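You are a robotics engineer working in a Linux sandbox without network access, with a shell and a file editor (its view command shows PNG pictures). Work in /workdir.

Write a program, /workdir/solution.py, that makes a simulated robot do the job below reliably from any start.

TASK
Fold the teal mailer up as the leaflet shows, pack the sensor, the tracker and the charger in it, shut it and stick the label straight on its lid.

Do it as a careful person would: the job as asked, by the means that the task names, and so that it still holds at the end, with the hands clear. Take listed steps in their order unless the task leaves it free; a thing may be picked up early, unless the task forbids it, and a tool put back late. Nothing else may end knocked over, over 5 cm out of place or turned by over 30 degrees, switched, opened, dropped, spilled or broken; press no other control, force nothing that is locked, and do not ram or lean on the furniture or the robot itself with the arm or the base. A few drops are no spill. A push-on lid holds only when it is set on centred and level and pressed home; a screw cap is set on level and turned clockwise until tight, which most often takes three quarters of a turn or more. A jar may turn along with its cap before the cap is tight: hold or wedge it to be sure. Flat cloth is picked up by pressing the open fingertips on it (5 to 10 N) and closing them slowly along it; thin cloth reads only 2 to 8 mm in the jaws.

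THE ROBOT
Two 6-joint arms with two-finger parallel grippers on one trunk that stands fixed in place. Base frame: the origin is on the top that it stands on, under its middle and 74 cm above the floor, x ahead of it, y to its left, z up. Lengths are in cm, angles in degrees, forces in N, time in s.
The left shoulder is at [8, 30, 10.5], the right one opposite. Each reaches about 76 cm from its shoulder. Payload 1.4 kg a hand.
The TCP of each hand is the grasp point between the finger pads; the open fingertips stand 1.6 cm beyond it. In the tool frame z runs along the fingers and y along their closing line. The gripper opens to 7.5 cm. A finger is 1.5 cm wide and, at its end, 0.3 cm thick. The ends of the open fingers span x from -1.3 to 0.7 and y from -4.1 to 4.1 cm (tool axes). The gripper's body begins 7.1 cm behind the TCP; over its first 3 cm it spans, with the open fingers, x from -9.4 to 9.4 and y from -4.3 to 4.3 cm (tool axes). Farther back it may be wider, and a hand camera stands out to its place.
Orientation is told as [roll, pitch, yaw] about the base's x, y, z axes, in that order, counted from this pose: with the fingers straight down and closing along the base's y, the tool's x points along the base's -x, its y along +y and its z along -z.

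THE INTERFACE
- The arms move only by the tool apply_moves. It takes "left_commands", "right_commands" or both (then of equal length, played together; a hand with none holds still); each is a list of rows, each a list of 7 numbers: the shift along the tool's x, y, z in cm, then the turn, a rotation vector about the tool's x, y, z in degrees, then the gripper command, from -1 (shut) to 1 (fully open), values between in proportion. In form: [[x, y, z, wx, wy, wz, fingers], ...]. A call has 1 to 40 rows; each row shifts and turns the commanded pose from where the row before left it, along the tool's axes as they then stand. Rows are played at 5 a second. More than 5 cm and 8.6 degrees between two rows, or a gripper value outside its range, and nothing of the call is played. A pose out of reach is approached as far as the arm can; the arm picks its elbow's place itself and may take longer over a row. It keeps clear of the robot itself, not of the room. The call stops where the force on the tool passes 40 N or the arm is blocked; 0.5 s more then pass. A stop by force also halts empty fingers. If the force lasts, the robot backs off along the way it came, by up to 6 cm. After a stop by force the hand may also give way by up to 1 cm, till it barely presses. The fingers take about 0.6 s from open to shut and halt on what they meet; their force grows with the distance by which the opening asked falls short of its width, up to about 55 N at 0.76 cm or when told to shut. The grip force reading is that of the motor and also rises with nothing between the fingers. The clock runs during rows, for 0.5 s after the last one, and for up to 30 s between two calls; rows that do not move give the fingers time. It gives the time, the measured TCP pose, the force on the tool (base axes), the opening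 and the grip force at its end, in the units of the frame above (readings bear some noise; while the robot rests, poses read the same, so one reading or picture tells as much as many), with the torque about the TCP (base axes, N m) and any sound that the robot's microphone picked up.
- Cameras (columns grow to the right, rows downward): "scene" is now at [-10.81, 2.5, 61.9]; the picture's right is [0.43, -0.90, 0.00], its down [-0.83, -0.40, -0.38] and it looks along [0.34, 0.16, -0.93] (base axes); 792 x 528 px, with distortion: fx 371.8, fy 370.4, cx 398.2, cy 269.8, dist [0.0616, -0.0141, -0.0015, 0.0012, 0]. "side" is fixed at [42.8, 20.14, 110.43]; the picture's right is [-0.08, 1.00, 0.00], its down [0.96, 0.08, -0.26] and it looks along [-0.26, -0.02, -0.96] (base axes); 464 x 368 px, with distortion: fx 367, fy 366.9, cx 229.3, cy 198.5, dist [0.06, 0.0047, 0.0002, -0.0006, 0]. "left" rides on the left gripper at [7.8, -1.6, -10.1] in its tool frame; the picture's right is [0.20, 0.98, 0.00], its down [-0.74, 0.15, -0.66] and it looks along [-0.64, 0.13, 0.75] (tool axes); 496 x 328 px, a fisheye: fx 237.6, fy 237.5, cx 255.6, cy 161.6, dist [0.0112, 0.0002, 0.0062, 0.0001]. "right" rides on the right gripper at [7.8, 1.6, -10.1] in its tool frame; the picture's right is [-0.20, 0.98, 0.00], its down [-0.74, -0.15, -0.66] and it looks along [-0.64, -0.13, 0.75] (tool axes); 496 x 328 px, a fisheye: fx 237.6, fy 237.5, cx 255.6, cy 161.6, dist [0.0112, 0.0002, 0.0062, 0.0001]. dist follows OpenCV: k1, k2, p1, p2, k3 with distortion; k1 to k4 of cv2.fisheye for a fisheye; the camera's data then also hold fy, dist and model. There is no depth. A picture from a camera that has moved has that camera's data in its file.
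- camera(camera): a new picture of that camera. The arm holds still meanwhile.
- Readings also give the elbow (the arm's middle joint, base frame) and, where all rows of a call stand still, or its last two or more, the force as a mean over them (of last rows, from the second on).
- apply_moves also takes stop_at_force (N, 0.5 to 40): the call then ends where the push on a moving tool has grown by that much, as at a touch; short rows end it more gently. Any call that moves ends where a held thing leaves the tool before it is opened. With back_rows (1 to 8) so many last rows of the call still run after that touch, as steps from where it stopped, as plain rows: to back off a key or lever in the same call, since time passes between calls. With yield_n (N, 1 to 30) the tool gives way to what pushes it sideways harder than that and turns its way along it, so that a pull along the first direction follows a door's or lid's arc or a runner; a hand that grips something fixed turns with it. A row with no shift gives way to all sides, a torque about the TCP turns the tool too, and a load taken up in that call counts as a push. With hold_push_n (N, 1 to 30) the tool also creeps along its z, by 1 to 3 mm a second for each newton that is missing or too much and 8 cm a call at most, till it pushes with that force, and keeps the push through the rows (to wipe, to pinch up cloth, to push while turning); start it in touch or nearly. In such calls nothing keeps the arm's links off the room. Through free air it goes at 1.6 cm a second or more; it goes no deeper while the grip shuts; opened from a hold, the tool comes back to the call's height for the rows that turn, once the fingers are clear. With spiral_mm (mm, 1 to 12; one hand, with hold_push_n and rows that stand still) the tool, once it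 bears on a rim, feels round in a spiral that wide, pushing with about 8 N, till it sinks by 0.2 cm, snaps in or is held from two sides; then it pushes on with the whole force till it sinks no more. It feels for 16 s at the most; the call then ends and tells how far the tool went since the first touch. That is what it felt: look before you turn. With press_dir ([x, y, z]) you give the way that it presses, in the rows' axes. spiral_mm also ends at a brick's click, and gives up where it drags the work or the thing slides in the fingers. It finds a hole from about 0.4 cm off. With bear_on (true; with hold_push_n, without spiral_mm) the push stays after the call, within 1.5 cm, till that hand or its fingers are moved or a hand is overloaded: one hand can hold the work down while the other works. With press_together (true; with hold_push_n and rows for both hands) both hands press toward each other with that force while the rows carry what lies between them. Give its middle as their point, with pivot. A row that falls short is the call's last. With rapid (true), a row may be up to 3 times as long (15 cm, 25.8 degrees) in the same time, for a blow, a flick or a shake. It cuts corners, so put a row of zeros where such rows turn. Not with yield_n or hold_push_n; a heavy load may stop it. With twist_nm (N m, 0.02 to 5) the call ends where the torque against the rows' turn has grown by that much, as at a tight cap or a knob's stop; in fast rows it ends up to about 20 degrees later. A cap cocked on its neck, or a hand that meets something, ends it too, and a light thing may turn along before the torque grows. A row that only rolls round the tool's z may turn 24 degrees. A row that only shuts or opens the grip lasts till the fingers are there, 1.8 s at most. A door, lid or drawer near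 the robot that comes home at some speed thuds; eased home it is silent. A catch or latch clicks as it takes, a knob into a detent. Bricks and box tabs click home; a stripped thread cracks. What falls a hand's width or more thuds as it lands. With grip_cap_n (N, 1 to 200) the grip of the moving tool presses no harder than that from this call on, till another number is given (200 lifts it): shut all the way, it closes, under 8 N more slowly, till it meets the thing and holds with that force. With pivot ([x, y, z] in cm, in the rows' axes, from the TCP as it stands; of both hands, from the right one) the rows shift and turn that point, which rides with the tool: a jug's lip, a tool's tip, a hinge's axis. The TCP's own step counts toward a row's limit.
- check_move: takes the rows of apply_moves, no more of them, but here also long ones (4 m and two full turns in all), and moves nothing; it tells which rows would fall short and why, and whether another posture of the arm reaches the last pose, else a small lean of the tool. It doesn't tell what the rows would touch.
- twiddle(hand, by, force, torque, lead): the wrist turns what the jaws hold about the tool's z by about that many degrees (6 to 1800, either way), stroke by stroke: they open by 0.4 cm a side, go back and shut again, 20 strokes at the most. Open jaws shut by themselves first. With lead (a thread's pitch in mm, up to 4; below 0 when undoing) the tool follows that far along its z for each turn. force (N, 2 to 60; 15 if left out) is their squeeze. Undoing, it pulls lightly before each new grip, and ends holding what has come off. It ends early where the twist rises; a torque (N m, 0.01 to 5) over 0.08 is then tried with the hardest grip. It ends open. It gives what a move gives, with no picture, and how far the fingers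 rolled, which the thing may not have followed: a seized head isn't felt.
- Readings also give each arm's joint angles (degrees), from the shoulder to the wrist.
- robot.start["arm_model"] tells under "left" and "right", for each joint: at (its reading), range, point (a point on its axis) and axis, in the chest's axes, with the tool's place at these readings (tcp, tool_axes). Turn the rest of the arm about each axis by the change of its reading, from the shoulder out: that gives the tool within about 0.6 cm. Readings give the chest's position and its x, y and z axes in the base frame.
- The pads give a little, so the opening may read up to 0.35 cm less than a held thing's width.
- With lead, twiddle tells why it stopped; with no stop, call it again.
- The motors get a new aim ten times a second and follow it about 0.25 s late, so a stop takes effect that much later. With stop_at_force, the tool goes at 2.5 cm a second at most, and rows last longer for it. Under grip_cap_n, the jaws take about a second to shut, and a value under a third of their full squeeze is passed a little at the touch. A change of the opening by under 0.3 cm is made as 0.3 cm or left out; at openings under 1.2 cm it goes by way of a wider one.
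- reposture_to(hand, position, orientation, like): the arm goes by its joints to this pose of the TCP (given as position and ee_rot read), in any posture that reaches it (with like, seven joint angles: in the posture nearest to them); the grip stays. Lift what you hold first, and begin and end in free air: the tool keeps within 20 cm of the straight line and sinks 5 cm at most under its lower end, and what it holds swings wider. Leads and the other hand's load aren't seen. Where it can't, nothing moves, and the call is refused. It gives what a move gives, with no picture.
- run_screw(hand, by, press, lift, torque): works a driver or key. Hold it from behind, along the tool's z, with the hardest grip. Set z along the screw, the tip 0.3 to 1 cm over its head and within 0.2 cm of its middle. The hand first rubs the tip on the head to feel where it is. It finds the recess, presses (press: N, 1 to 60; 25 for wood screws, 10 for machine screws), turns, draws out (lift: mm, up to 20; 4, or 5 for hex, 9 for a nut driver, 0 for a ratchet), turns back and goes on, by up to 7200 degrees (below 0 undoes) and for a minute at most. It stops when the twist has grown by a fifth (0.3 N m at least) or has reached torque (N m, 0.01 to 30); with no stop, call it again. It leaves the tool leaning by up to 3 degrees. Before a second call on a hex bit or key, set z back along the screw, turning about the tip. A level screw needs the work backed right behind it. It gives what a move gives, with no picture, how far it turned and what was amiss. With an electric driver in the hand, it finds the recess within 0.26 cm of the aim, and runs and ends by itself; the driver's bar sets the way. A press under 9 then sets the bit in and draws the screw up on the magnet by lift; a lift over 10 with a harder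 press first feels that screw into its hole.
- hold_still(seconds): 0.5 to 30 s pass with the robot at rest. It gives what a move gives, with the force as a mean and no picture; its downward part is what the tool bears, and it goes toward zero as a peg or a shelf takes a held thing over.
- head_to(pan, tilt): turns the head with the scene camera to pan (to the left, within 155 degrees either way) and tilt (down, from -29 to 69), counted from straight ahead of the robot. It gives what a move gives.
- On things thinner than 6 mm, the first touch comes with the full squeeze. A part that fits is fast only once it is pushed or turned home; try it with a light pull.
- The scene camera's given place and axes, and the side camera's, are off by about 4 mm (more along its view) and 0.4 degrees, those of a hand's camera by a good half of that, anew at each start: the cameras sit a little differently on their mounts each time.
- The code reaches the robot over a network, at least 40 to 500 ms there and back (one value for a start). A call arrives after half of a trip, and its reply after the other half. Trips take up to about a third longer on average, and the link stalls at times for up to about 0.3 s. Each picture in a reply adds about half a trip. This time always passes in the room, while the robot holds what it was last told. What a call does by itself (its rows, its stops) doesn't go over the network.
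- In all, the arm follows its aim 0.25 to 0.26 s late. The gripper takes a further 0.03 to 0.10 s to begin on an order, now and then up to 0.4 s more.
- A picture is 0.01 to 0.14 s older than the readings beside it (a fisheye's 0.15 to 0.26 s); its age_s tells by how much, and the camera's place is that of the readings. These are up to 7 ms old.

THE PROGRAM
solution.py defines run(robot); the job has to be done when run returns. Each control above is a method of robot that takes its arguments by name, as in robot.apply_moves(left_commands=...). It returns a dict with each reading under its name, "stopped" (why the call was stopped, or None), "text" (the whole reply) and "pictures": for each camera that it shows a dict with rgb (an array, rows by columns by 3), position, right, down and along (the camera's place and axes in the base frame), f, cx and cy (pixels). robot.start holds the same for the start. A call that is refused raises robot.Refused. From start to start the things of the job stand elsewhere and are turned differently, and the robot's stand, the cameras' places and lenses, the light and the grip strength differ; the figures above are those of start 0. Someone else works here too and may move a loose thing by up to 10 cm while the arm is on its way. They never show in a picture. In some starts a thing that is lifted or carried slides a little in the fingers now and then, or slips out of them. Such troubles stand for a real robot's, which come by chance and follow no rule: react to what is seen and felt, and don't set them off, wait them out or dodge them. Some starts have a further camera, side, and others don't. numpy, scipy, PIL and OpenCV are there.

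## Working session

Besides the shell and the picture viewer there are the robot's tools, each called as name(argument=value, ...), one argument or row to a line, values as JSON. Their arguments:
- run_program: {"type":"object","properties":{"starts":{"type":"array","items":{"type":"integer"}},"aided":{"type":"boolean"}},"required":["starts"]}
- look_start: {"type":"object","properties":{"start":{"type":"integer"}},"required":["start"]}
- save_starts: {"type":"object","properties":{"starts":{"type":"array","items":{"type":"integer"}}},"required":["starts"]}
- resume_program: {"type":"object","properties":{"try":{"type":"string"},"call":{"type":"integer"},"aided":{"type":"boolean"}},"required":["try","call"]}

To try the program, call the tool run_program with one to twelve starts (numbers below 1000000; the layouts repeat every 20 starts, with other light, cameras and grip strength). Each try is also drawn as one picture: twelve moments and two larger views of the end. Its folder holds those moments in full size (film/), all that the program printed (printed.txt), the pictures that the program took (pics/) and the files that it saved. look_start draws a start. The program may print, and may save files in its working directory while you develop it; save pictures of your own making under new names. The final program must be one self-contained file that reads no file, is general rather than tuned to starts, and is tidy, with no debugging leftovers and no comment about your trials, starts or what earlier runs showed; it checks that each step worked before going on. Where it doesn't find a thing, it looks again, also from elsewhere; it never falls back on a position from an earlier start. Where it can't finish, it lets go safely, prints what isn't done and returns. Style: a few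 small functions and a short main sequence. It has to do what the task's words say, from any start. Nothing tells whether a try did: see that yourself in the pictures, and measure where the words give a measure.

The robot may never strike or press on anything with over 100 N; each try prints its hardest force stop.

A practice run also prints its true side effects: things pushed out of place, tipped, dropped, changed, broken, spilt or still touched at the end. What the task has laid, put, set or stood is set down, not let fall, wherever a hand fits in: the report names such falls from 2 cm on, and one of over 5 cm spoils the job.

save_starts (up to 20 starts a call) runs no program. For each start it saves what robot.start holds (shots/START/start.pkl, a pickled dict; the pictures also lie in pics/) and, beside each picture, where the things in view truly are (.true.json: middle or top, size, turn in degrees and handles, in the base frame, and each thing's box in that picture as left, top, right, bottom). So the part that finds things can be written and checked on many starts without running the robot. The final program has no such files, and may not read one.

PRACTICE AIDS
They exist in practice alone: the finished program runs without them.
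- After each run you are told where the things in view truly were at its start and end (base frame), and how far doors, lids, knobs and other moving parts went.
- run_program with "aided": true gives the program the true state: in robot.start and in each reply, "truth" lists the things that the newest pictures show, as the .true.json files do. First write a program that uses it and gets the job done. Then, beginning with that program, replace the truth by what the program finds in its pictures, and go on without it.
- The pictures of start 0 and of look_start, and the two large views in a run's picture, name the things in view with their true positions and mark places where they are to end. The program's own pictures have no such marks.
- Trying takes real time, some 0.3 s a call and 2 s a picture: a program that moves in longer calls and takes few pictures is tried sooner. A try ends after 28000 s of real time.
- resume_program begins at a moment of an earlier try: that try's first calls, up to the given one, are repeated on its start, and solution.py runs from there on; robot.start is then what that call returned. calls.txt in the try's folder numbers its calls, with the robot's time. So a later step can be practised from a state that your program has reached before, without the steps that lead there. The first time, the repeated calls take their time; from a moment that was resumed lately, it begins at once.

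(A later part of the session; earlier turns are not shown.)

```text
truly, at the start (base frame, cm): teal mailer middle [21.4, 17.8, 0.2], turned 63.0 degrees; sensor middle [22.4, -6.0, 0.9], turned 99.0 degrees; teal mailer inside top [21.0, 17.9, 0.3], turned 63.0 degrees; tracker middle [24.0, -15.1, 0.9], turned 115.0 degrees; charger middle [7.7, -10.0, 0.9], turned 86.0 degrees; label middle [8.6, 51.9, 7.5], turned 65.0 degrees; teal mailer right front ear middle [34.5, 24.6, 0.2], turned to -0.0 degrees (shut 90.0, open 0.0); teal mailer right inner wall middle [30.4, 35.5, 0.2], turned to 0.0 degrees (shut 90.0, open 0.0); teal mailer right wall top middle [28.8, 32.5, 0.2], turned to 0.0 degrees (shut 90.0, open 0.0); teal mailer right outer wall middle [27.2, 29.4, 0.2], turned to -0.0 degrees (shut 90.0, open 0.0); teal mailer front wall middle [29.2, 13.8, 0.2], turned to 0.0 degrees (shut 90.0, open 0.0); teal mailer right back ear middle [19.1, 32.4, 0.2], turned to 0.0 degrees (shut 90.0, open 0.0); teal mailer back wall middle [13.5, 21.7, 0.2], turned to -0.0 degrees (shut 90.0, open 0.0); teal mailer left front ear middle [23.7, 3.2, 0.2], turned to -0.0 degrees (shut 90.0, open 0.0); teal mailer left outer wall middle [15.5, 6.2, 0.2], turned to -0.0 degrees (shut 90.0, open 0.0); teal mailer lid middle [5.8, 25.6, 0.2], turned to -0.0 degrees (shut 90.0, open 0.0)
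truly, at the end (base frame, cm): teal mailer middle [25.8, -6.0, 0.2], turned 36.0 degrees; sensor middle [29.8, -2.4, 1.2], turned 127.0 degrees; teal mailer inside top [25.6, -5.7, 0.3], turned 36.0 degrees; tracker middle [25.7, -6.0, 1.2], turned 125.0 degrees; label middle [27.0, -4.8, 6.4], turned -145.0 degrees; teal mailer left front ear middle [20.0, -14.2, 3.2], turned to 89.5 degrees (shut 90.0, open 0.0); teal mailer front wall middle [29.1, -10.6, 3.3], turned to 89.4 degrees (shut 90.0, open 0.0); teal mailer tuck flap middle [29.0, -10.4, 3.2], turned to 88.1 degrees (shut 90.0, open 0.0); teal mailer left wall top middle [18.1, -11.6, 6.5], turned to 87.0 degrees (shut 90.0, open 0.0); teal mailer left lid wing middle [18.7, -11.0, 3.9], turned to 89.4 degrees (shut 90.0, open 0.0); teal mailer left outer wall middle [17.8, -11.8, 3.3], turned to 89.6 degrees (shut 90.0, open 0.0); teal mailer left inner wall middle [18.4, -11.4, 3.4], turned to 92.3 degrees (shut 90.0, open 0.0); teal mailer lid middle [25.8, -6.0, 6.2], turned to 91.5 degrees (shut 90.0, open 0.0); teal mailer left back ear middle [16.3, -9.1, 3.1], turned to 89.5 degrees (shut 90.0, open 0.0); teal mailer right front ear middle [35.4, -3.1, 3.2], turned to 89.5 degrees (shut 90.0, open 0.0); teal mailer right back ear middle [31.7, 2.0, 3.1], turned to 89.5 degrees (shut 90.0, open 0.0)
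truly, parts that move: teal mailer right front ear turns from 90 (shut) to 0 (open) degrees: -0 at the start, -60.2 to 157.1 on the way, 89.5 at the end; teal mailer right inner wall turns from 90 (shut) to 0 (open) degrees: 0 at the start, 0 to 109.3 on the way, 93.7 at the end; teal mailer right wall top turns from 90 (shut) to 0 (open) degrees: 0 at the start, 0 to 98.9 on the way, 85.6 at the end; teal mailer right outer wall turns from 90 (shut) to 0 (open) degrees: -0 at the start, -0.4 to 90.5 on the way, 89.6 at the end; teal mailer front wall turns from 90 (shut) to 0 (open) degrees: 0 at the start, 0 to 155.5 on the way, 89.4 at the end; teal mailer right back ear turns from 90 (shut) to 0 (open) degrees: 0 at the start, -75.3 to 156.9 on the way, 89.5 at the end; teal mailer back wall turns from 90 (shut) to 0 (open) degrees: -0 at the start, -0.1 to 160.1 on the way, 90.9 at the end; teal mailer left front ear turns from 90 (shut) to 0 (open) degrees: -0 at the start, -60.2 to 157 on the way, 89.5 at the end

start 120: the program ran to its end; ended at 857 s after 360 calls; force stops 0; side effects: none; picture: runs/065_start120/film.png
truly, at the start (base frame, cm): teal mailer middle [22.6, 16.8, 0.2], turned 100.0 degrees; sensor middle [25.2, -16.8, 0.9], turned 68.0 degrees; teal mailer inside top [22.2, 16.7, 0.3], turned 100.0 degrees; tracker middle [16.4, -14.7, 0.9], turned 64.0 degrees; charger middle [8.1, -13.4, 0.9], turned 76.0 degrees; label middle [14.0, 58.0, 7.5], turned 71.0 degrees; teal mailer right front ear middle [29.2, 30.0, 0.2], turned to -0.0 degrees (shut 90.0, open 0.0); teal mailer front wall middle [31.3, 18.2, 0.2], turned to 0.0 degrees (shut 90.0, open 0.0); teal mailer right outer wall middle [20.5, 29.6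, 0.2], turned to -0.0 degrees (shut 90.0, open 0.0); teal mailer right wall top middle [19.9, 33.0, 0.2], turned to 0.0 degrees (shut 90.0, open 0.0); teal mailer right inner wall middle [19.3, 36.4, 0.2], turned to 0.0 degrees (shut 90.0, open 0.0); teal mailer left front ear middle [33.2, 6.4, 0.2], turned to -0.0 degrees (shut 90.0, open 0.0); teal mailer right back ear middle [12.1, 27.1, 0.2], turned to 0.0 degrees (shut 90.0, open 0.0); teal mailer back wall middle [13.9, 15.3, 0.2], turned to -0.0 degrees (shut 90.0, open 0.0); teal mailer left outer wall middle [24.8, 3.9, 0.2], turned to -0.0 degrees (shut 90.0, open 0.0); teal mailer left inner wall middle [26.0, -2.9, 0.2], turned to 0.0 degrees (shut 90.0, open 0.0)
truly, at the end (base frame, cm): teal mailer middle [26.5, 1.6, 0.2], turned 46.0 degrees; sensor middle [20.9, -32.3, 0.9], turned -82.0 degrees; teal mailer inside top [26.2, 1.9, 0.3], turned 46.0 degrees; tracker middle [30.0, -35.0, 0.9], turned 0.0 degrees; charger middle [29.7, -27.9, 0.9], turned 0.0 degrees; label middle [14.0, 58.0, 7.5], turned 71.0 degrees; teal mailer right lid wing middle [27.1, 13.0, 12.2], turned to 90.7 degrees (shut 90.0, open 0.0); teal mailer right wall top middle [33.1, 8.5, 6.5], turned to 86.9 degrees (shut 90.0, open 0.0); teal mailer right outer wall middle [33.3, 8.8, 3.3], turned to 89.6 degrees (shut 90.0, open 0.0); teal mailer right inner wall middle [32.8, 8.2, 3.4], turned to 92.4 degrees (shut 90.0, open 0.0); teal mailer tuck flap middle [18.5, 9.2, 17.2], turned to 75.1 degrees (shut 90.0, open 0.0); teal mailer lid middle [19.9, 7.9, 10.7], turned to -40.0 degrees (shut 90.0, open 0.0); teal mailer back wall middle [22.4, 5.5, 3.3], turned to 90.2 degrees (shut 90.0, open 0.0); teal mailer left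 wall top middle [19.9, -5.3, 6.5], turned to 88.9 degrees (shut 90.0, open 0.0); teal mailer left outer wall middle [19.7, -5.5, 3.3], turned to 89.6 degrees (shut 90.0, open 0.0); teal mailer left inner wall middle [20.2, -5.0, 3.4], turned to 90.4 degrees (shut 90.0, open 0.0)
truly, parts that move: teal mailer right front ear turns from 90 (shut) to 0 (open) degrees: -0 at the start, -70.7 to 156.1 on the way, 89.5 at the end; teal mailer front wall turns from 90 (shut) to 0 (open) degrees: 0 at the start, 0 to 158.7 on the way, 90.6 at the end; teal mailer right outer wall turns from 90 (shut) to 0 (open) degrees: -0 at the start, -0.3 to 90.5 on the way, 89.6 at the end; teal mailer right wall top turns from 90 (shut) to 0 (open) degrees: 0 at the start, 0 to 98.7 on the way, 86.9 at the end; teal mailer right inner wall turns from 90 (shut) to 0 (open) degrees: 0 at the start, 0 to 98.2 on the way, 92.4 at the end; teal mailer left front ear turns from 90 (shut) to 0 (open) degrees: -0 at the start, -70.7 to 156 on the way, 89.5 at the end; teal mailer right back ear turns from 90 (shut) to 0 (open) degrees: 0 at the start, -77.2 to 157.6 on the way, 89.5 at the end; teal mailer back wall turns from 90 (shut) to 0 (open) degrees: -0 at the start, -0 to 160.7 on the way, 90.2 at the end

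start 121: the program ran to its end; ended at 1271 s after 558 calls; force stops 0; side effects: none; picture: runs/065_start121/film.png
truly, at the start (base frame, cm): teal mailer middle [21.6, 13.9, 0.2], turned 114.0 degrees; sensor middle [26.7, -15.4, 0.9], turned 102.0 degrees; teal mailer inside top [21.2, 13.8, 0.3], turned 114.0 degrees; tracker middle [13.2, -17.1, 0.9], turned 92.0 degrees; charger middle [6.2, -15.3, 0.9], turned 102.0 degrees; label middle [9.0, 60.7, 7.5], turned 99.0 degrees; teal mailer right front ear middle [24.6, 28.4, 0.2], turned to -0.0 degrees (shut 90.0, open 0.0); teal mailer front wall middle [29.6, 17.5, 0.2], turned to 0.0 degrees (shut 90.0, open 0.0); teal mailer left front ear middle [34.4, 6.5, 0.2], turned to -0.0 degrees (shut 90.0, open 0.0); teal mailer right outer wall middle [16.3, 25.8, 0.2], turned to -0.0 degrees (shut 90.0, open 0.0); teal mailer right wall top middle [14.9, 29.0, 0.2], turned to 0.0 degrees (shut 90.0, open 0.0); teal mailer right inner wall middle [13.5, 32.1, 0.2], turned to 0.0 degrees (shut 90.0, open 0.0); teal mailer left inner wall middle [29.6, -4.3, 0.2], turned to 0.0 degrees (shut 90.0, open 0.0); teal mailer left outer wall middle [26.8, 2.0, 0.2], turned to -0.0 degrees (shut 90.0, open 0.0); teal mailer left wall top middle [28.3, -1.1, 0.2], turned to 0.0 degrees (shut 90.0, open 0.0); teal mailer right back ear middle [8.8, 21.4, 0.2], turned to 0.0 degrees (shut 90.0, open 0.0)
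truly, at the end (base frame, cm): teal mailer middle [26.1, -5.3, 0.2], turned 35.0 degrees; sensor middle [30.1, -1.9, 1.2], turned 125.0 degrees; teal mailer inside top [25.8, -5.0, 0.3], turned 35.0 degrees; label middle [27.1, -4.2, 6.4], turned -145.0 degrees; teal mailer left front ear middle [20.1, -13.4, 3.2], turned to 89.5 degrees (shut 90.0, open 0.0); teal mailer front wall middle [29.3, -10.0, 3.3], turned to 89.5 degrees (shut 90.0, open 0.0); teal mailer tuck flap middle [29.1, -9.7, 3.2], turned to 88.1 degrees (shut 90.0, open 0.0); teal mailer left wall top middle [18.3, -10.8, 6.5], turned to 86.5 degrees (shut 90.0, open 0.0); teal mailer left lid wing middle [18.8, -10.2, 3.9], turned to 89.1 degrees (shut 90.0, open 0.0); teal mailer left outer wall middle [18.0, -11.0, 3.3], turned to 89.6 degrees (shut 90.0, open 0.0); teal mailer left inner wall middle [18.6, -10.6, 3.4], turned to 92.8 degrees (shut 90.0, open 0.0); teal mailer lid middle [26.0, -5.3, 6.2], turned to 91.5 degrees (shut 90.0, open 0.0); teal mailer left back ear middle [16.5, -8.3, 3.1], turned to 89.5 degrees (shut 90.0, open 0.0); teal mailer right back ear middle [32.1, 2.7, 3.1], turned to 89.5 degrees (shut 90.0, open 0.0); teal mailer right front ear middle [35.7, -2.5, 3.2], turned to 89.5 degrees (shut 90.0, open 0.0); teal mailer right wall top middle [33.9, 0.1, 6.5], turned to 86.6 degrees (shut 90.0, open 0.0)
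truly, parts that move: teal mailer right front ear turns from 90 (shut) to 0 (open) degrees: -0 at the start, -75.7 to 156.2 on the way, 89.5 at the end; teal mailer front wall turns from 90 (shut) to 0 (open) degrees: 0 at the start, 0 to 160.3 on the way, 89.5 at the end; teal mailer left front ear turns from 90 (shut) to 0 (open) degrees: -0 at the start, -75.7 to 156 on the way, 89.5 at the end; teal mailer right outer wall turns from 90 (shut) to 0 (open) degrees: -0 at the start, -0.3 to 90.5 on the way, 89.6 at the end; teal mailer right wall top turns from 90 (shut) to 0 (open) degrees: 0 at the start, 0 to 98.6 on the way, 86.6 at the end; teal mailer right inner wall turns from 90 (shut) to 0 (open) degrees: 0 at the start, 0 to 97.6 on the way, 92.7 at the end; teal mailer left inner wall turns from 90 (shut) to 0 (open) degrees: 0 at the start, 0 to 100.1 on the way, 92.8 at the end; teal mailer left outer wall turns from 90 (shut) to 0 (open) degrees: -0 at the start, -0.1 to 90.5 on the way, 89.6 at the end

start 122: the program ran to its end; ended at 1237 s after 521 calls; force stops 0; side effects: none; picture: runs/065_start122/film.png
truly, at the start (base frame, cm): teal mailer middle [19.9, 12.6, 0.2], turned 69.0 degrees; sensor middle [22.1, -22.8, 0.9], turned 82.0 degrees; teal mailer inside top [19.5, 12.7, 0.3], turned 69.0 degrees; tracker middle [14.3, -18.1, 0.9], turned 56.0 degrees; charger middle [1.8, -13.3, 0.9], turned 132.0 degrees; label middle [11.5, 49.9, 7.5], turned 62.0 degrees; teal mailer right front ear middle [32.3, 20.7, 0.2], turned to -0.0 degrees (shut 90.0, open 0.0); teal mailer right inner wall middle [27.0, 31.2, 0.2], turned to 0.0 degrees (shut 90.0, open 0.0); teal mailer right wall top middle [25.8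, 28.0, 0.2], turned to 0.0 degrees (shut 90.0, open 0.0); teal mailer right outer wall middle [24.5, 24.7, 0.2], turned to -0.0 degrees (shut 90.0, open 0.0); teal mailer front wall middle [28.1, 9.4, 0.2], turned to 0.0 degrees (shut 90.0, open 0.0); teal mailer right back ear middle [16.1, 26.8, 0.2], turned to 0.0 degrees (shut 90.0, open 0.0); teal mailer back wall middle [11.7, 15.7, 0.2], turned to -0.0 degrees (shut 90.0, open 0.0); teal mailer left front ear middle [23.7, -1.7, 0.2], turned to -0.0 degrees (shut 90.0, open 0.0); teal mailer right lid wing middle [7.5, 29.1, 0.2], turned to 0.0 degrees (shut 90.0, open 0.0); teal mailer left inner wall middle [12.8, -6.1, 0.2], turned to 0.0 degrees (shut 90.0, open 0.0)
truly, at the end (base frame, cm): teal mailer middle [25.5, -5.4, 0.2], turned 35.0 degrees; teal mailer inside top [25.3, -5.1, 0.3], turned 35.0 degrees; charger middle [20.7, -7.6, 1.2], turned 124.0 degrees; label middle [26.9, -4.0, 6.4], turned -146.0 degrees; teal mailer front wall middle [28.7, -10.0, 3.3], turned to 89.5 degrees (shut 90.0, open 0.0); teal mailer left front ear middle [19.5, -13.4, 3.2], turned to 89.5 degrees (shut 90.0, open 0.0); teal mailer tuck flap middle [28.6, -9.8, 3.2], turned to 88.1 degrees (shut 90.0, open 0.0); teal mailer left wall top middle [17.7, -10.8, 6.5], turned to 88.3 degrees (shut 90.0, open 0.0); teal mailer left lid wing middle [18.3, -10.3, 3.9], turned to 90.2 degrees (shut 90.0, open 0.0); teal mailer left outer wall middle [17.4, -11.0, 3.3], turned to 89.6 degrees (shut 90.0, open 0.0); teal mailer left inner wall middle [18.0, -10.6, 3.4], turned to 91.0 degrees (shut 90.0, open 0.0); teal mailer lid middle [25.5, -5.3, 6.2], turned to 91.5 degrees (shut 90.0, open 0.0); teal mailer left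 back ear middle [15.9, -8.3, 3.1], turned to 89.5 degrees (shut 90.0, open 0.0); label feeder middle [7.9, 51.8, 3.8], turned 62.0 degrees; teal mailer right back ear middle [31.5, 2.6, 3.1], turned to 89.5 degrees (shut 90.0, open 0.0); teal mailer right front ear middle [35.1, -2.5, 3.2], turned to 89.5 degrees (shut 90.0, open 0.0)
truly, parts that move: teal mailer right front ear turns from 90 (shut) to 0 (open) degrees: -0 at the start, -75.9 to 156 on the way, 89.5 at the end; teal mailer right inner wall turns from 90 (shut) to 0 (open) degrees: 0 at the start, 0 to 111.7 on the way, 96.1 at the end; teal mailer right wall top turns from 90 (shut) to 0 (open) degrees: 0 at the start, 0 to 98.1 on the way, 83.2 at the end; teal mailer right outer wall turns from 90 (shut) to 0 (open) degrees: -0 at the start, -0.4 to 90.6 on the way, 89.6 at the end; teal mailer front wall turns from 90 (shut) to 0 (open) degrees: 0 at the start, 0 to 160.3 on the way, 89.5 at the end; teal mailer right back ear turns from 90 (shut) to 0 (open) degrees: 0 at the start, -73.4 to 157.8 on the way, 89.5 at the end; teal mailer back wall turns from 90 (shut) to 0 (open) degrees: -0 at the start, -0 to 159.5 on the way, 90.9 at the end; teal mailer left front ear turns from 90 (shut) to 0 (open) degrees: -0 at the start, -75.9 to 156.9 on the way, 89.5 at the end

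start 123: the program ran to its end; ended at 1248 s after 502 calls; force stops 0; side effects: none; picture: runs/065_start123/film.png
truly, at the start (base frame, cm): teal mailer middle [23.0, 18.9, 0.2], turned 84.0 degrees; sensor middle [24.0, -12.9, 0.9], turned 67.0 degrees; teal mailer inside top [22.6, 19.0, 0.3], turned 84.0 degrees; tracker middle [11.5, -12.6, 0.9], turned 77.0 degrees; charger middle [2.4, -13.5, 0.9], turned 102.0 degrees; label middle [4.3, 49.1, 7.5], turned 64.0 degrees; teal mailer right front ear middle [32.9, 30.0, 0.2], turned to -0.0 degrees (shut 90.0, open 0.0); teal mailer front wall middle [31.7, 18.0, 0.2], turned to 0.0 degrees (shut 90.0, open 0.0); teal mailer right outer wall middle [24.4, 31.8, 0.2], turned to -0.0 degrees (shut 90.0, open 0.0); teal mailer right wall top middle [24.7, 35.3, 0.2], turned to 0.0 degrees (shut 90.0, open 0.0); teal mailer right inner wall middle [25.1, 38.7, 0.2], turned to 0.0 degrees (shut 90.0, open 0.0); teal mailer right back ear middle [15.6, 31.7, 0.2], turned to 0.0 degrees (shut 90.0, open 0.0); teal mailer left front ear middle [30.4, 6.1, 0.2], turned to -0.0 degrees (shut 90.0, open 0.0); teal mailer back wall middle [14.3, 19.8, 0.2], turned to -0.0 degrees (shut 90.0, open 0.0); teal mailer left outer wall middle [21.7, 6.0, 0.2], turned to -0.0 degrees (shut 90.0, open 0.0); teal mailer left wall top middle [21.3, 2.5, 0.2], turned to 0.0 degrees (shut 90.0, open 0.0)
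truly, at the end (base frame, cm): teal mailer middle [25.5, -5.9, 0.2], turned 35.0 degrees; sensor middle [29.5, -2.0, 1.2], turned 126.0 degrees; teal mailer inside top [25.3, -5.6, 0.3], turned 35.0 degrees; charger middle [20.8, -8.0, 1.2], turned 125.0 degrees; label middle [26.5, -4.2, 6.4], turned -147.0 degrees; teal mailer front wall middle [28.8, -10.5, 3.3], turned to 89.5 degrees (shut 90.0, open 0.0); teal mailer left front ear middle [19.6, -14.0, 3.2], turned to 89.5 degrees (shut 90.0, open 0.0); teal mailer tuck flap middle [28.7, -10.3, 3.2], turned to 88.1 degrees (shut 90.0, open 0.0); teal mailer left wall top middle [17.8, -11.4, 6.5], turned to 87.8 degrees (shut 90.0, open 0.0); teal mailer left lid wing middle [18.4, -10.8, 3.9], turned to 89.7 degrees (shut 90.0, open 0.0); teal mailer left outer wall middle [17.5, -11.6, 3.3], turned to 89.6 degrees (shut 90.0, open 0.0); teal mailer left inner wall middle [18.1, -11.2, 3.4], turned to 91.6 degrees (shut 90.0, open 0.0); teal mailer lid middle [25.5, -5.8, 6.2], turned to 91.5 degrees (shut 90.0, open 0.0); teal mailer left back ear middle [16.0, -8.9, 3.1], turned to 89.5 degrees (shut 90.0, open 0.0); teal mailer right front ear middle [35.1, -3.0, 3.2], turned to 89.5 degrees (shut 90.0, open 0.0); teal mailer right back ear middle [31.5, 2.2, 3.1], turned to 89.5 degrees (shut 90.0, open 0.0)
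truly, parts that move: teal mailer right front ear turns from 90 (shut) to 0 (open) degrees: -0 at the start, -76.8 to 156.2 on the way, 89.5 at the end; teal mailer front wall turns from 90 (shut) to 0 (open) degrees: 0 at the start, -0.1 to 160.6 on the way, 89.5 at the end; teal mailer right outer wall turns from 90 (shut) to 0 (open) degrees: -0 at the start, -0.4 to 90.5 on the way, 89.6 at the end; teal mailer right wall top turns from 90 (shut) to 0 (open) degrees: 0 at the start, -0.1 to 98.8 on the way, 88.6 at the end; teal mailer right inner wall turns from 90 (shut) to 0 (open) degrees: 0 at the start, 0 to 94.7 on the way, 90.8 at the end; teal mailer right back ear turns from 90 (shut) to 0 (open) degrees: 0 at the start, -73.8 to 157.6 on the way, 89.5 at the end; teal mailer left front ear turns from 90 (shut) to 0 (open) degrees: -0 at the start, -76.8 to 156.7 on the way, 89.5 at the end; teal mailer back wall turns from 90 (shut) to 0 (open) degrees: -0 at the start, -0 to 159.7 on the way, 90.9 at the end

start 124: the program ran to its end; ended at 1186 s after 512 calls; force stops 0; side effects: none; picture: runs/065_start124/film.png
truly, at the start (base frame, cm): teal mailer middle [22.8, 17.2, 0.2], turned 83.0 degrees; sensor middle [26.7, -13.6, 0.9], turned 115.0 degrees; teal mailer inside top [22.4, 17.3, 0.3], turned 83.0 degrees; tracker middle [13.5, -13.5, 0.9], turned 80.0 degrees; charger middle [4.4, -9.0, 0.9], turned 90.0 degrees; label middle [-1.4, 56.8, 7.5], turned 100.0 degrees; teal mailer right front ear middle [32.9, 28.0, 0.2], turned to -0.0 degrees (shut 90.0, open 0.0); teal mailer right outer wall middle [24.4, 30.1, 0.2], turned to -0.0 degrees (shut 90.0, open 0.0); teal mailer front wall middle [31.5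, 16.1, 0.2], turned to 0.0 degrees (shut 90.0, open 0.0); teal mailer right wall top middle [24.8, 33.6, 0.2], turned to 0.0 degrees (shut 90.0, open 0.0); teal mailer right inner wall middle [25.3, 37.0, 0.2], turned to 0.0 degrees (shut 90.0, open 0.0); teal mailer right back ear middle [15.7, 30.2, 0.2], turned to 0.0 degrees (shut 90.0, open 0.0); teal mailer left front ear middle [29.9, 4.2, 0.2], turned to -0.0 degrees (shut 90.0, open 0.0); teal mailer back wall middle [14.0, 18.3, 0.2], turned to -0.0 degrees (shut 90.0, open 0.0); teal mailer left outer wall middle [21.1, 4.3, 0.2], turned to -0.0 degrees (shut 90.0, open 0.0); teal mailer right lid wing middle [6.8, 30.4, 0.2], turned to 0.0 degrees (shut 90.0, open 0.0)
truly, at the end (base frame, cm): teal mailer middle [25.6, -5.8, 0.2], turned 35.0 degrees; sensor middle [29.6, -1.9, 1.2], turned 126.0 degrees; teal mailer inside top [25.4, -5.5, 0.3], turned 35.0 degrees; charger middle [21.2, -8.2, 1.2], turned 126.0 degrees; label middle [26.3, -4.6, 6.4], turned -144.0 degrees; teal mailer front wall middle [28.9, -10.5, 3.3], turned to 89.5 degrees (shut 90.0, open 0.0); teal mailer left front ear middle [19.7, -13.9, 3.2], turned to 89.5 degrees (shut 90.0, open 0.0); teal mailer tuck flap middle [28.7, -10.2, 3.2], turned to 88.1 degrees (shut 90.0, open 0.0); teal mailer left wall top middle [17.8, -11.3, 6.5], turned to 87.0 degrees (shut 90.0, open 0.0); teal mailer left lid wing middle [18.5, -10.7, 3.9], turned to 90.6 degrees (shut 90.0, open 0.0); teal mailer left inner wall middle [18.2, -11.1, 3.4], turned to 92.4 degrees (shut 90.0, open 0.0); teal mailer left outer wall middle [17.6, -11.5, 3.3], turned to 89.6 degrees (shut 90.0, open 0.0); teal mailer lid middle [25.6, -5.8, 6.2], turned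 to 91.5 degrees (shut 90.0, open 0.0); teal mailer left back ear middle [16.1, -8.8, 3.1], turned to 89.5 degrees (shut 90.0, open 0.0); teal mailer right front ear middle [35.3, -3.0, 3.2], turned to 89.5 degrees (shut 90.0, open 0.0); teal mailer right back ear middle [31.7, 2.2, 3.1], turned to 89.5 degrees (shut 90.0, open 0.0)
truly, parts that move: teal mailer right front ear turns from 90 (shut) to 0 (open) degrees: -0 at the start, -69.3 to 156.6 on the way, 89.5 at the end; teal mailer right outer wall turns from 90 (shut) to 0 (open) degrees: -0 at the start, -0.4 to 90.5 on the way, 89.6 at the end; teal mailer front wall turns from 90 (shut) to 0 (open) degrees: 0 at the start, 0 to 158.3 on the way, 89.5 at the end; teal mailer right wall top turns from 90 (shut) to 0 (open) degrees: 0 at the start, 0 to 98.8 on the way, 85.8 at the end; teal mailer right inner wall turns from 90 (shut) to 0 (open) degrees: 0 at the start, 0 to 100 on the way, 93.5 at the end; teal mailer right back ear turns from 90 (shut) to 0 (open) degrees: 0 at the start, -74.8 to 157.5 on the way, 89.5 at the end; teal mailer left front ear turns from 90 (shut) to 0 (open) degrees: -0 at the start, -69.3 to 157.2 on the way, 89.5 at the end; teal mailer back wall turns from 90 (shut) to 0 (open) degrees: -0 at the start, -0.1 to 160 on the way, 90.9 at the end
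```

```bash
cd /workdir; grep -E 'AGAIN|STUCK|ALL DONE|CRASH|Starting|REFUSED|SLOW' runs/065_start*/log.txt | grep -v 'lies in the way' | cut -c9-200; echo; sed -n '/== 4.2/,$p' runs/065_start120/log.txt | cut -c1-200
```

```text
_start113/log.txt:  AGAIN 2 the blank would not slide to the table's edge
_start113/log.txt:Starting this step again: the sensor is not in the fingers.
_start113/log.txt:  AGAIN 2 the sensor is not in the mailer
_start113/log.txt:ALL DONE
_start114/log.txt:Starting this step again: the tracker is not in the fingers.
_start114/log.txt:Starting this step again: the sensor had to be turned first.
_start114/log.txt:  AGAIN 2 the sensor is not in the mailer
_start114/log.txt:  SLOW 525 dab 173
_start114/log.txt:ALL DONE
_start115/log.txt:ALL DONE
_start116/log.txt:ALL DONE
_start117/log.txt:  AGAIN 2 the blank would not slide to the table's edge
_start117/log.txt:Starting this step again: the tracker is not in the fingers.
_start117/log.txt:  AGAIN 2 the tracker is not in the mailer
_start117/log.txt:ALL DONE
_start118/log.txt:  AGAIN 2 the mailer could not be put in place
_start118/log.txt:ALL DONE
_start119/log.txt:Starting this step again: the tracker is not in the fingers.
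_start119/log.txt:  AGAIN 2 the blank would not slide to the table's edge
_start119/log.txt:ALL DONE
_start120/log.txt:STUCK Stuck('the label is not to be seen') 358
_start121/log.txt:  AGAIN 2 the mailer could not be put in place
_start121/log.txt:ALL DONE
_start122/log.txt:ALL DONE
_start123/log.txt:  SLOW 482 dab 204
_start123/log.txt:ALL DONE
_start124/log.txt:ALL DONE

== 4.2 a side wall has not locked call 275 t 626.4 cpu 54
grip left 0 [ 0.   -0.17 -0.98] 3 3
  l 277 630.9 [0.6] [32.3 -0.1  0.2] err [-0.1 -0.   0.2]
    pinch 0.21
    285 643.4  l aim [31.8  4.   3. ] err [-0.2  0.  -0. ] [-0.  0. -0.] F [ 2. -2.  2.] w 0.21
  L 288 649.6 [0.9] [27.6  0.  44.1] err [-0.2 -0.2 -0.9] lid -46/-46
  l 290 654.5 [0.8] [27.6  0.  44. ] err [-0.2 -0.2 -1. ]
    pinch 0.23
  l 295 664.6 [0.8] [27.1 -0.1 42.4] err [-0.3 -0.2 -0.6]
    pinch 0.2
    299 675.4  r aim [ 25.2 -10.3  11.7] err [-0.1  0.4 -0.1] [ 3.  0. -1.] F [-0.  5.  1.] w 0.2
    T 300  box [27.6  0.2 44. ] z 0.2 tilt 0 lid -48 wing- 151
  L 306 698.8 [0.7] [27.5 -0.1 42.6] err [-0.2 -0.2 -0.4] lid -46/-47 wing- 91/90
== 5.1 a wing of the lid does not sta call 307 t 700.6 cpu 57
grip right 0 [ 0.    0.17 -0.98] 5 5
  l 309 708.4 [0.9] [27.5 -0.1 42.5] err [-0.2 -0.2 -0.5]
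    pinch 0.23
    315 720.5  r aim [31.8 -4.   3. ] err [-0.1 -0.1  0.1] [ 0.  0. -0.] F [0. 1. 3.] w 0.23
  L 318 726.7 [1.1] [ 27.4  -0.1 -44.9] err [-0.2  0.   0.1] lid -46/-47
  l 320 731.6 [1.1] [ 27.4  -0.1 -44.8] err [-0.2  0.   0.2]
    pinch 0.26
  l 325 741.6 [1.0] [ 27.3   0.  -44.3] err [-0.2  0.   0.7]
    pinch 0.2
    329 752.7  l aim [25.1 10.3 11.7] err [-0.1 -0.2  0.1] [-2. -0.  1.] F [-0. -5.  3.] w 0.2
    T 330  box [ 27.5   0.  -45. ] z 0.2 tilt 0 lid -48 wing+ 152
  L 336 776.3 [0.8] [ 27.2   0.1 -43.8] err [-0.3  0.1  0.2] lid -46/-47 wing+ 92/91
== 5.2 a wing of the lid does not sta call 337 t 778.1 cpu 61
  l 339 786.1 [3.3, 3.3, 26.5, 3.3] [ 27.1   0.2 -44.1] err [-0.4  0.2 -0.1]
    pinch 0.2
    343 797.6  r aim [22.1  9.2 14.2] err [ 0.1 -0.1 -0.3] [-1. -1. -0.] F [0. 1. 3.] w 0.2
    T 344  box [ 26.5   0.7 -43. ] z 0.2 tilt 0 lid -42 tuck 131
  L 349 818.8 [1.2] [ 26.2   1.7 -43.4] err [-0.3  0.1  0.6] lid -38/-40 tuck 73/75
== 5.3 the tuck flap does not stay be call 350 t 820.7 cpu 63
  F 353 label scene None true [14.0, 58.0, 7.5] -19.0 z 7.5 tilt 0 
  F 355 label scene None true [14.0, 58.0, 7.5] -19.0 z 7.5 tilt 0 
  F 358 label left None true [14.0, 58.0, 7.5] -19.0 z 7.5 tilt 0 
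STUCK Stuck('the label is not to be seen') 358
```

```bash
cd /workdir/dev; cat lid.py
```

```text
from steps import *


def on_lid(opened, s, v, d=0.0):
    """A point s from the hinge and d under the lid, which stands open by that angle."""
    return np.array([-5.65, v, 6.45]) + s * way(0, -opened) + d * way(0, 90 - opened)


def fold_wing(job, side):
    """Hold the box by its front wall and crease one of the lid's wings."""
    place_box(job, 6, 0, -45 * side)
    box, (worker, holder), opened = job.box.on(side), job.arms[::side], 90 - job.folds["lid"]

    def grip(angle):
        along, out = way(0, -opened), turn(way(0, -opened), -angle) @ Y
        return box.aim(on_lid(opened, 6.0, 8.65) + 3.3 * out, pointing(-along - 0.8 * out, -out))

    start = job.folds.get(("wing", side), 0)
    pinch(job, holder, box.aim((5.65, -4.5, 4.0), hand(90, 48)), 5, 6 * Z)
    pinch(job, worker, grip(start), 6 if start < 30 else 3.5, -5 * grip(start).R[:, 2])
    job.folds["wing", side] = 90
    crease(job, worker, grip, (start, 152, 92))
    loose = grip(92).but(gap=2.5)
    job.move({worker: [loose, loose, loose.but(by=box.axes @ (3.5 * way(0, 90 - opened)) - 2.5 * loose.R[:, 2])]})
    job.lift(holder, gap=4, by=6)


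def fold_tuck(job):
    """Crease the tuck flap at the lid's end."""
    place_box(job, 6, 0, -45)
    box, arm, opened, start = job.box, job.right, 90 - job.folds["lid"], job.folds.get("tuck", 0)

    def grip(angle):
        out = way(0, angle - opened)
        return box.aim(on_lid(opened, 11.05, 3) + 3.6 * out, pointing(Y - out, -Y))

    pinch(job, arm, grip(start), 5, box.axes @ (5 * way(0, start - opened)))
    job.folds["tuck"] = 72
    crease(job, arm, grip, (start, 135, 80))
    loose = grip(80).but(gap=2.5)
    job.move({arm: [loose, loose, loose.but(by=box.axes @ (5 * way(0, 80 - opened)))]})


def fold_flaps(job):
    for side in (-1, 1):
        job.insist(lambda: fold_wing(job, side), lambda: job.folds["wing", side] > 80, "a wing of the lid does not stay in")
        job.captive.add(("wing", side))
    job.insist(lambda: fold_tuck(job), lambda: job.folds["tuck"] > 58, "the tuck flap does not stay bent")


def close_lid(job):
    """Roll the lid down with one hand while the other keeps the tuck flap bent in behind the front wall."""
    box, (pusher, guide), start = job.box, job.arms, 90 - job.folds["lid"]

    def on_top(opened, push=0.0, ahead=0.0):
        R = pointing(way(0, np.interp(opened, [30, 100], [50, 25])), -Z)
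        return box.aim(on_lid(opened, 8.8, -1, -0.25), R, 6, push * way(0, 90 - opened) + ahead * X)

    def on_tuck(opened, fold, push=0.0, r=3.8, off=0.3):
        out, face = way(0, fold - opened), way(0, fold - opened - 90)
        return box.aim(on_lid(opened, 11.05, 0) + r * out + off * face, pointing(way(90 - box.yaw, 18), -Y), force=-push * face)

    if start > 20:
        hold = box.aim((4.7, -3, 6.6), pointing(way(90 - box.yaw, 20), -Y))
        job.hover({guide: hold.but(by=5 * Z), pusher: on_top(start).but(by=box.axes @ (-4 * way(0, 90 - start)))})
        job.move({guide: [hold.but(by=1.5 * Z), hold, hold.but(force=-10 * Z)]}, 8)
        job.move({pusher: [on_top(start)] + [on_top(opened, 2.5) for opened in (115, 95, 78, 62, 50) if opened < start] + [on_top(42, 2.5, -1)]}, 8)
        local(job, box, guide, pusher); truth(job)  # DEV
        job.move({guide: [hold, hold.but(by=0.6 * Z), hold.but(by=box.axes @ (6, 0, 1)), on_tuck(42, 80, off=3)]}, 10)
        for opened, fold, r, push in ((42, 85, 3.8, 0.5), (42, 103, 3.8, 2.5), (42, 120, 3.8, 4), (35, 120, 3.7, 4), (28, 118, 3.4, 4), (20, 112, 2.8, 4)):
            job.move({pusher: on_top(opened, 3, 0.5 * push - 1), guide: on_tuck(opened, fold, push, r)}, 4)
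        local(job, box, guide, pusher); truth(job)  # DEV
        job.move({guide: [guide.aim.but(force=(0, 0, 0)), on_tuck(20, 100, r=2, off=5)], pusher: on_top(18, 3, -1)})
    else:
        job.hover({pusher: on_top(start).but(by=4 * Z)})
    job.folds.update({"lid": 90, "tuck": 90})
    job.move({pusher: [on_top(8, 4), on_top(0, 6), on_top(0, 12)]}, 5, rest=2)
    local(job, box, pusher); truth(job)  # DEV
    job.wait(CREEP)
    job.lift(pusher)


def shut(job):
    job.insist(lambda: close_lid(job), lambda: job.folds["lid"] > 84 and job.folds["tuck"] > 78, "the lid does not stay shut")
    job.folds.update({"lid": 90, "tuck": 90})
    job.captive.update(("lid", "tuck"))
```

View /workdir/runs/065_start120/film.png

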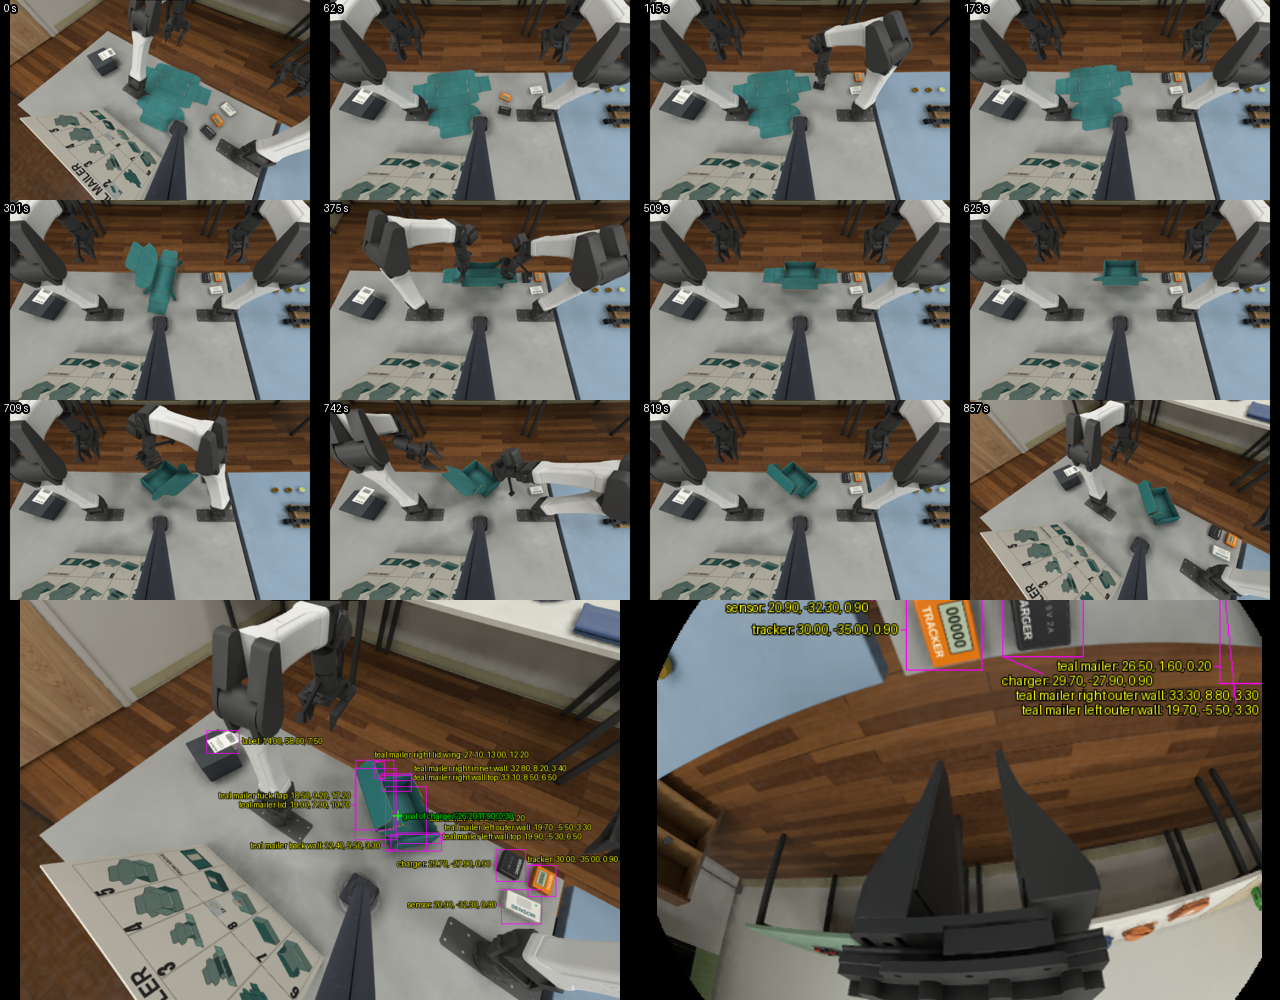

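```bash
cd /workdir/dev; cat find.py; ls ../runs/065_start120/pics | tail -12; diff old/find058.py find.py
```

```text
from see import *
from fold import *


class Plan:
    """A picture laid on a level and seen from above: rows run along x, columns along y."""

    def __init__(self, view, middle, reach, level=0.0, cell=0.2):
        offsets = np.arange(-reach, reach, cell)
        self.eye, self.level, self.cell, self.corner = view.place, level, cell, np.array(middle[:2]) - reach
        self.rgb = view.plan(middle[0] + offsets, middle[1] + offsets, level).astype(np.float32)
        self.heed = cv2.erode(np.float32(self.rgb.max(2) > 0), np.ones((5, 5)))
        grey = view.rgb[np.ptp(view.rgb, axis=2) < 0.12 * view.rgb.max(2)]
        self.table = np.median(grey[grey.max(1) > 0.75 * np.percentile(grey.max(1), 80)], 0)

    def cells(self, points):
        flat = self.eye + (points - self.eye) * (self.level - self.eye[2]) / (points[:, 2:] - self.eye[2])
        return (flat[:, :2] - self.corner)[:, ::-1] / self.cell

    def hide(self, centres, radii):
        """Leave out what these balls cover."""
        for at, centre, radius in zip(self.cells(centres), centres, radii):
            drop, far = self.eye[2] - centre[2], np.linalg.norm(centre - self.eye)
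            if drop > 5 and far > 18:
                size = radius * (self.eye[2] - self.level) / drop * np.sqrt(far / drop)
                cv2.circle(self.heed, np.round(at).astype(int), int(size / self.cell), 0, -1)

    def hide_dark(self):
        """Leave out the dark grey of the hands."""
        soft = cv2.GaussianBlur(self.rgb, (0, 0), 1)
        dark = (soft.max(2) < 0.6 * self.table.max()) & (np.ptp(soft, axis=2) < 0.25 * soft.max(2))
        self.heed *= 1 - cv2.dilate(cv2.erode(np.float32(dark), np.ones((3, 3))), np.ones((7, 7)))

    def paint(self, faces):
        canvas = np.zeros(np.multiply(self.heed.shape, 3), np.uint8)
        points = np.round((self.cells(np.vstack([corners for corners, _ in faces])) * 3 + 1) * 16).astype(np.int32)
        for outline, (_, shade) in zip(np.split(points, np.cumsum([len(corners) for corners, _ in faces])), faces):
            cv2.fillPoly(canvas, [outline], 255 * shade, shift=4)
        return cv2.resize(canvas, self.heed.shape, interpolation=cv2.INTER_AREA) / np.float32(255)

    def misfit(self, seen, faces, blur):
        """Where the faces differ from what is seen, blurred over so many centimetres."""
        coarse = max(1, int(blur / self.cell))
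        miss = cv2.resize((self.paint(faces) - seen) * self.heed, None, fx=1 / coarse, fy=1 / coarse, interpolation=cv2.INTER_AREA)
        return cv2.GaussianBlur(miss, (0, 0), blur / self.cell / coarse).ravel() * coarse * self.cell

    def cost(self, seen, faces, blur=0.2):
        return np.sum(self.misfit(seen, faces, blur) ** 2)

    def fit(self, seen, faces, first, steps, blurs):
        """Vary a model's values until its faces cover what is seen; those that do not show stay as they were."""
        x = first = np.array(first, float)
        for turn_by, blur in enumerate(blurs):
            def misses(x):
                return np.r_[self.misfit(seen, faces(x), blur), 0.06 * (x - first) / steps]

            miss, nudges = misses(x), np.diag(steps) * (-1) ** turn_by
            slopes = np.stack([misses(x + nudge) - miss for nudge in nudges], 1)
            move = np.linalg.solve(slopes.T @ slopes + 0.005 * np.eye(len(x)), slopes.T @ miss) @ nudges
            x = min((x - share * move for share in (1, 0.4, 0)), key=lambda x: np.sum(misses(x) ** 2))
        return x


def mailer_faces(box, folds, eye):
    """Teal faces and bare cut edges of the mailer, the farthest panel first."""
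    faces = []
    shapes = sorted(panels(box, folds).items(), key=lambda item: item[1][0][:, 2].mean() - 0.3 * np.linalg.norm(item[1][0].mean(0) - eye))
    for name, (corners, normal) in shapes:
        near, far = (corners + k * np.sign(normal @ (eye - corners[0])) * normal for k in (0.13, -0.13))
        faces.append((far, 1))
        faces += [(np.array([near[k], near[k + 1], far[k + 1], far[k]]), 0) for k in CUT[name]]
        faces.append((near, 1))
    return faces


def cut_edges(name):
    outline, hinges = PANELS[name][1], [np.add(child[0], child[-1]) / 2 for parent, child in PANELS.values() if parent == name]
    return [k for k in range(len(outline) - 1) if all(np.linalg.norm(np.add(outline[k], outline[k + 1]) / 2 - hinge) > 0.1 for hinge in hinges)]


CUT = {name: cut_edges(name) for name in PANELS}


def teal_share(rgb):
    teal = tealness(rgb) / (cv2.GaussianBlur(rgb.max(2), (0, 0), 0.7) + 10)
    return np.clip((teal / np.median(teal[teal > 0.25]) - 0.15) / 0.7, 0, 1)


def find_mailer(plan, box, folds, loose):
    """Pose of the mailer and angles of its loose creases, starting from what they should be, or None."""
    seen, steps = teal_share(plan.rgb), np.r_[0.2, 0.2, 1, np.full(len(loose), 3)]
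    first = np.r_[box.x, box.y, box.yaw, [folds[name] for name in loose]]

    def faces(x):
        return mailer_faces(Frame(*x[:3]), {**folds, **dict(zip(loose, x[3:]))}, plan.eye)

    def wrong(x):
        return plan.cost(np.maximum(seen, cv2.erode(plan.paint(faces(x)), np.ones((9, 9)))), faces(x), 0.4)

    def centred(yaw):
        x = np.r_[first[:2], yaw, first[3:]]
        there, here = (np.argwhere(mask * plan.heed > 0.5).mean(0) for mask in (seen, plan.paint(faces(x))))
        return np.r_[x[:2] + (there - here) * plan.cell, x[2:]]

    def refolded(x):
        for k, name in [*enumerate(loose, 3)] * 2:
            angles = [x[k], *range(-80 if name == "lid" or "ear" in name[0] else 0, 125, 8)]
            x = min((np.r_[x[:k], angle, x[k + 1:]] for angle in angles), key=lambda x: plan.cost(seen, faces(x), 0.4) + 0.02 * abs(x[k] - first[k]))
        return x

    if np.sum(seen * plan.heed) * plan.cell ** 2 < 60:
        return None
    fits = []
    for guess in (lambda: first, lambda: refolded(first),
                  lambda: min(map(centred, box.yaw + np.arange(-110, 111, 10)), key=lambda x: plan.cost(seen, faces(x), 1.0)),
                  lambda: refolded(min(fits, key=wrong))):
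        fits.append(plan.fit(seen, faces, guess(), steps, (1.5, 1, 1, 0.6, 0.6, 0.4, 0.4, 0.3, 0.3, 0.2, 0.2, 0.2)))
        if wrong(fits[-1]) < 2.5:
            break
    x = min(fits, key=wrong)
    plan.dbg = [round(float(wrong(x)), 1) for x in fits], seen, plan.paint(faces(x))  # DEV
    return (Frame(*x[:3]), dict(zip(loose, x[3:]))) if wrong(x) < 40 else None


SIZES = {"sensor": (7.0, 4.5, 1.8), "tracker": (6.2, 4.0, 1.7), "charger": (6.6, 4.4, 1.8), "label": (8.5, 6.0, 0.0)}
CORNERS = np.array([(1, 1, 0), (-1, 1, 0), (-1, -1, 0), (1, -1, 0)]) / 2


def likeness(name, plan):
    """How orange, black or white each cell is, in units of the table's brightness, with print filled in."""
    rgb = plan.rgb / plan.table
    tone = {"tracker": rgb[..., 0] - rgb[..., 2], "charger": np.maximum(-rgb.max(2) - np.ptp(rgb, axis=2), -1.1)}.get(name, rgb.min(2))
    size = int(1.0 / plan.cell) | 1
    return cv2.morphologyEx(np.float32(tone), cv2.MORPH_CLOSE, cv2.getStructuringElement(cv2.MORPH_ELLIPSE, (size, size)))


def oblongs(plan, tone, size):
    """Pose of the few oblongs that stand out on all four sides, the best first, with the tones in and around them."""
    offsets = np.arange(-int(7.5 / plan.cell), int(7.5 / plan.cell) + 1) * plan.cell
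    grid, best = np.stack(np.meshgrid(offsets, offsets, indexing="ij"), -1), np.zeros((4, *tone.shape))
    inland = cv2.erode(np.ones_like(tone), np.ones((int(11 / plan.cell),) * 2), borderValue=0) * plan.heed
    for yaw in range(0, 180, 10):
        local = grid @ turn(Z, yaw)[:2, :2]
        beyond = np.abs(local) - np.array(size[:2]) / 2
        inside, around = [], []
        for axis, sign in ((0, 1), (0, -1), (1, 1), (1, -1)):
            side = (beyond[..., 1 - axis] < -0.3) & (sign * local[..., axis] > 0)
            for means, middle in ((inside, -0.55), (around, 1.3)):
                strip = np.float32(side & (np.abs(beyond[..., axis] - middle) < 0.4))
                means.append(cv2.filter2D(tone, -1, strip / strip.sum()))
        inside, around = np.sort(inside, 0), np.sort(around, 0)
        score = (inside[:2].mean(0) - around[2:].mean(0)) * inland
        best = np.where(score > best[0], [score, np.full_like(score, yaw), inside[2], around[2]], best)
    for _ in range(4):
        at = np.unravel_index(best[0].argmax(), tone.shape)
        score, yaw, inside, around = best[:, at[0], at[1]]
        if score < 0.15:
            return
        yield (*(plan.corner + np.multiply(at, plan.cell)), yaw), inside, around
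        cv2.circle(best[0], at[::-1], int(4 / plan.cell), 0, -1)


def find_thing(name, plan, misfit=3):
    """Pose of a thing whose top lies on the plan's level, or None if nothing there is like it."""
    tone, size = likeness(name, plan), SIZES[name]

    def faces(pose):
        top = CORNERS * size @ turn(Z, -pose[2]) + (pose[0], pose[1], plan.level)
        foot = top - 0.85 * size[2] * Z * (name != "sensor")
        return [(np.array([top[k - 1], top[k], foot[k], foot[k - 1]]), 1) for k in range(4)] + [(top, 1)]

    plan.tried = []  # DEV
    for pose, inside, around in oblongs(plan, tone, size):
        near = cv2.dilate(plan.paint(faces(pose)), np.ones((int(2.4 / plan.cell),) * 2))
        seen = np.clip((tone - around) / max(inside - around, 0.01) * 2 - 0.5, 0, 1) * near
        outlines = cv2.findContours(np.uint8(seen * plan.heed > 0.7), cv2.RETR_EXTERNAL, cv2.CHAIN_APPROX_SIMPLE)[0]
        seen = cv2.drawContours(np.float32(seen), [cv2.convexHull(outline) for outline in outlines], -1, 1, -1)
        pose = plan.fit(seen, faces, pose, (0.15, 0.15, 3), (0.8, 0.5, 0.3, 0.3, 0.2, 0.2))
        plan.tried += [np.round([*pose, inside, around, plan.cost(seen, faces(pose))], 2).tolist()]  # DEV
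        if plan.cost(seen, faces(pose)) < misfit:
            return Frame(*pose)
    return None


def find_held_label(plan, tip, axes):
    """How far the label reaches behind the fingertips, its shift to their left and its turn from these axes, or None."""
    seen = np.clip(likeness("label", plan) * 3 - 1.3, 0, 1)

    def faces(x):
        return [(tip + (CORNERS * SIZES["label"] + (x[0] - 4.25, x[1], 0)) @ (axes @ turn(Z, x[2]) @ turn(Y, -x[3])).T, 1)]

    x = plan.fit(seen, faces, (1.4, 0, 0, 6), (0.2, 0.2, 2, 0.5), (1.5, 1, 0.6, 0.4, 0.3, 0.2, 0.2))
    near = cv2.dilate(plan.paint(faces(x)), np.ones((9, 9)))
    plan.dbg = x, plan.cost(seen * near, faces(x)), seen, plan.paint(faces(x))  # DEV
    return x[:3] if plan.cost(seen * near, faces(x)) < 5 < np.sum(seen * near * plan.heed) * plan.cell ** 2 else None
372_scene.json
372_scene.png
377_side.json
377_side.png
382_scene.json
382_scene.png
386_scene.json
386_scene.png
388_scene.json
388_scene.png
391_left.json
391_left.png
163c163
< def find_thing(name, plan):
---
> def find_thing(name, plan, misfit=3):
176c176
<         outlines = cv2.findContours(np.uint8(seen > 0.7), cv2.RETR_EXTERNAL, cv2.CHAIN_APPROX_SIMPLE)[0]
---
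>         outlines = cv2.findContours(np.uint8(seen * plan.heed > 0.7), cv2.RETR_EXTERNAL, cv2.CHAIN_APPROX_SIMPLE)[0]
180c180
<         if plan.cost(seen, faces(pose)) < 3:
---
>         if plan.cost(seen, faces(pose)) < misfit:
```

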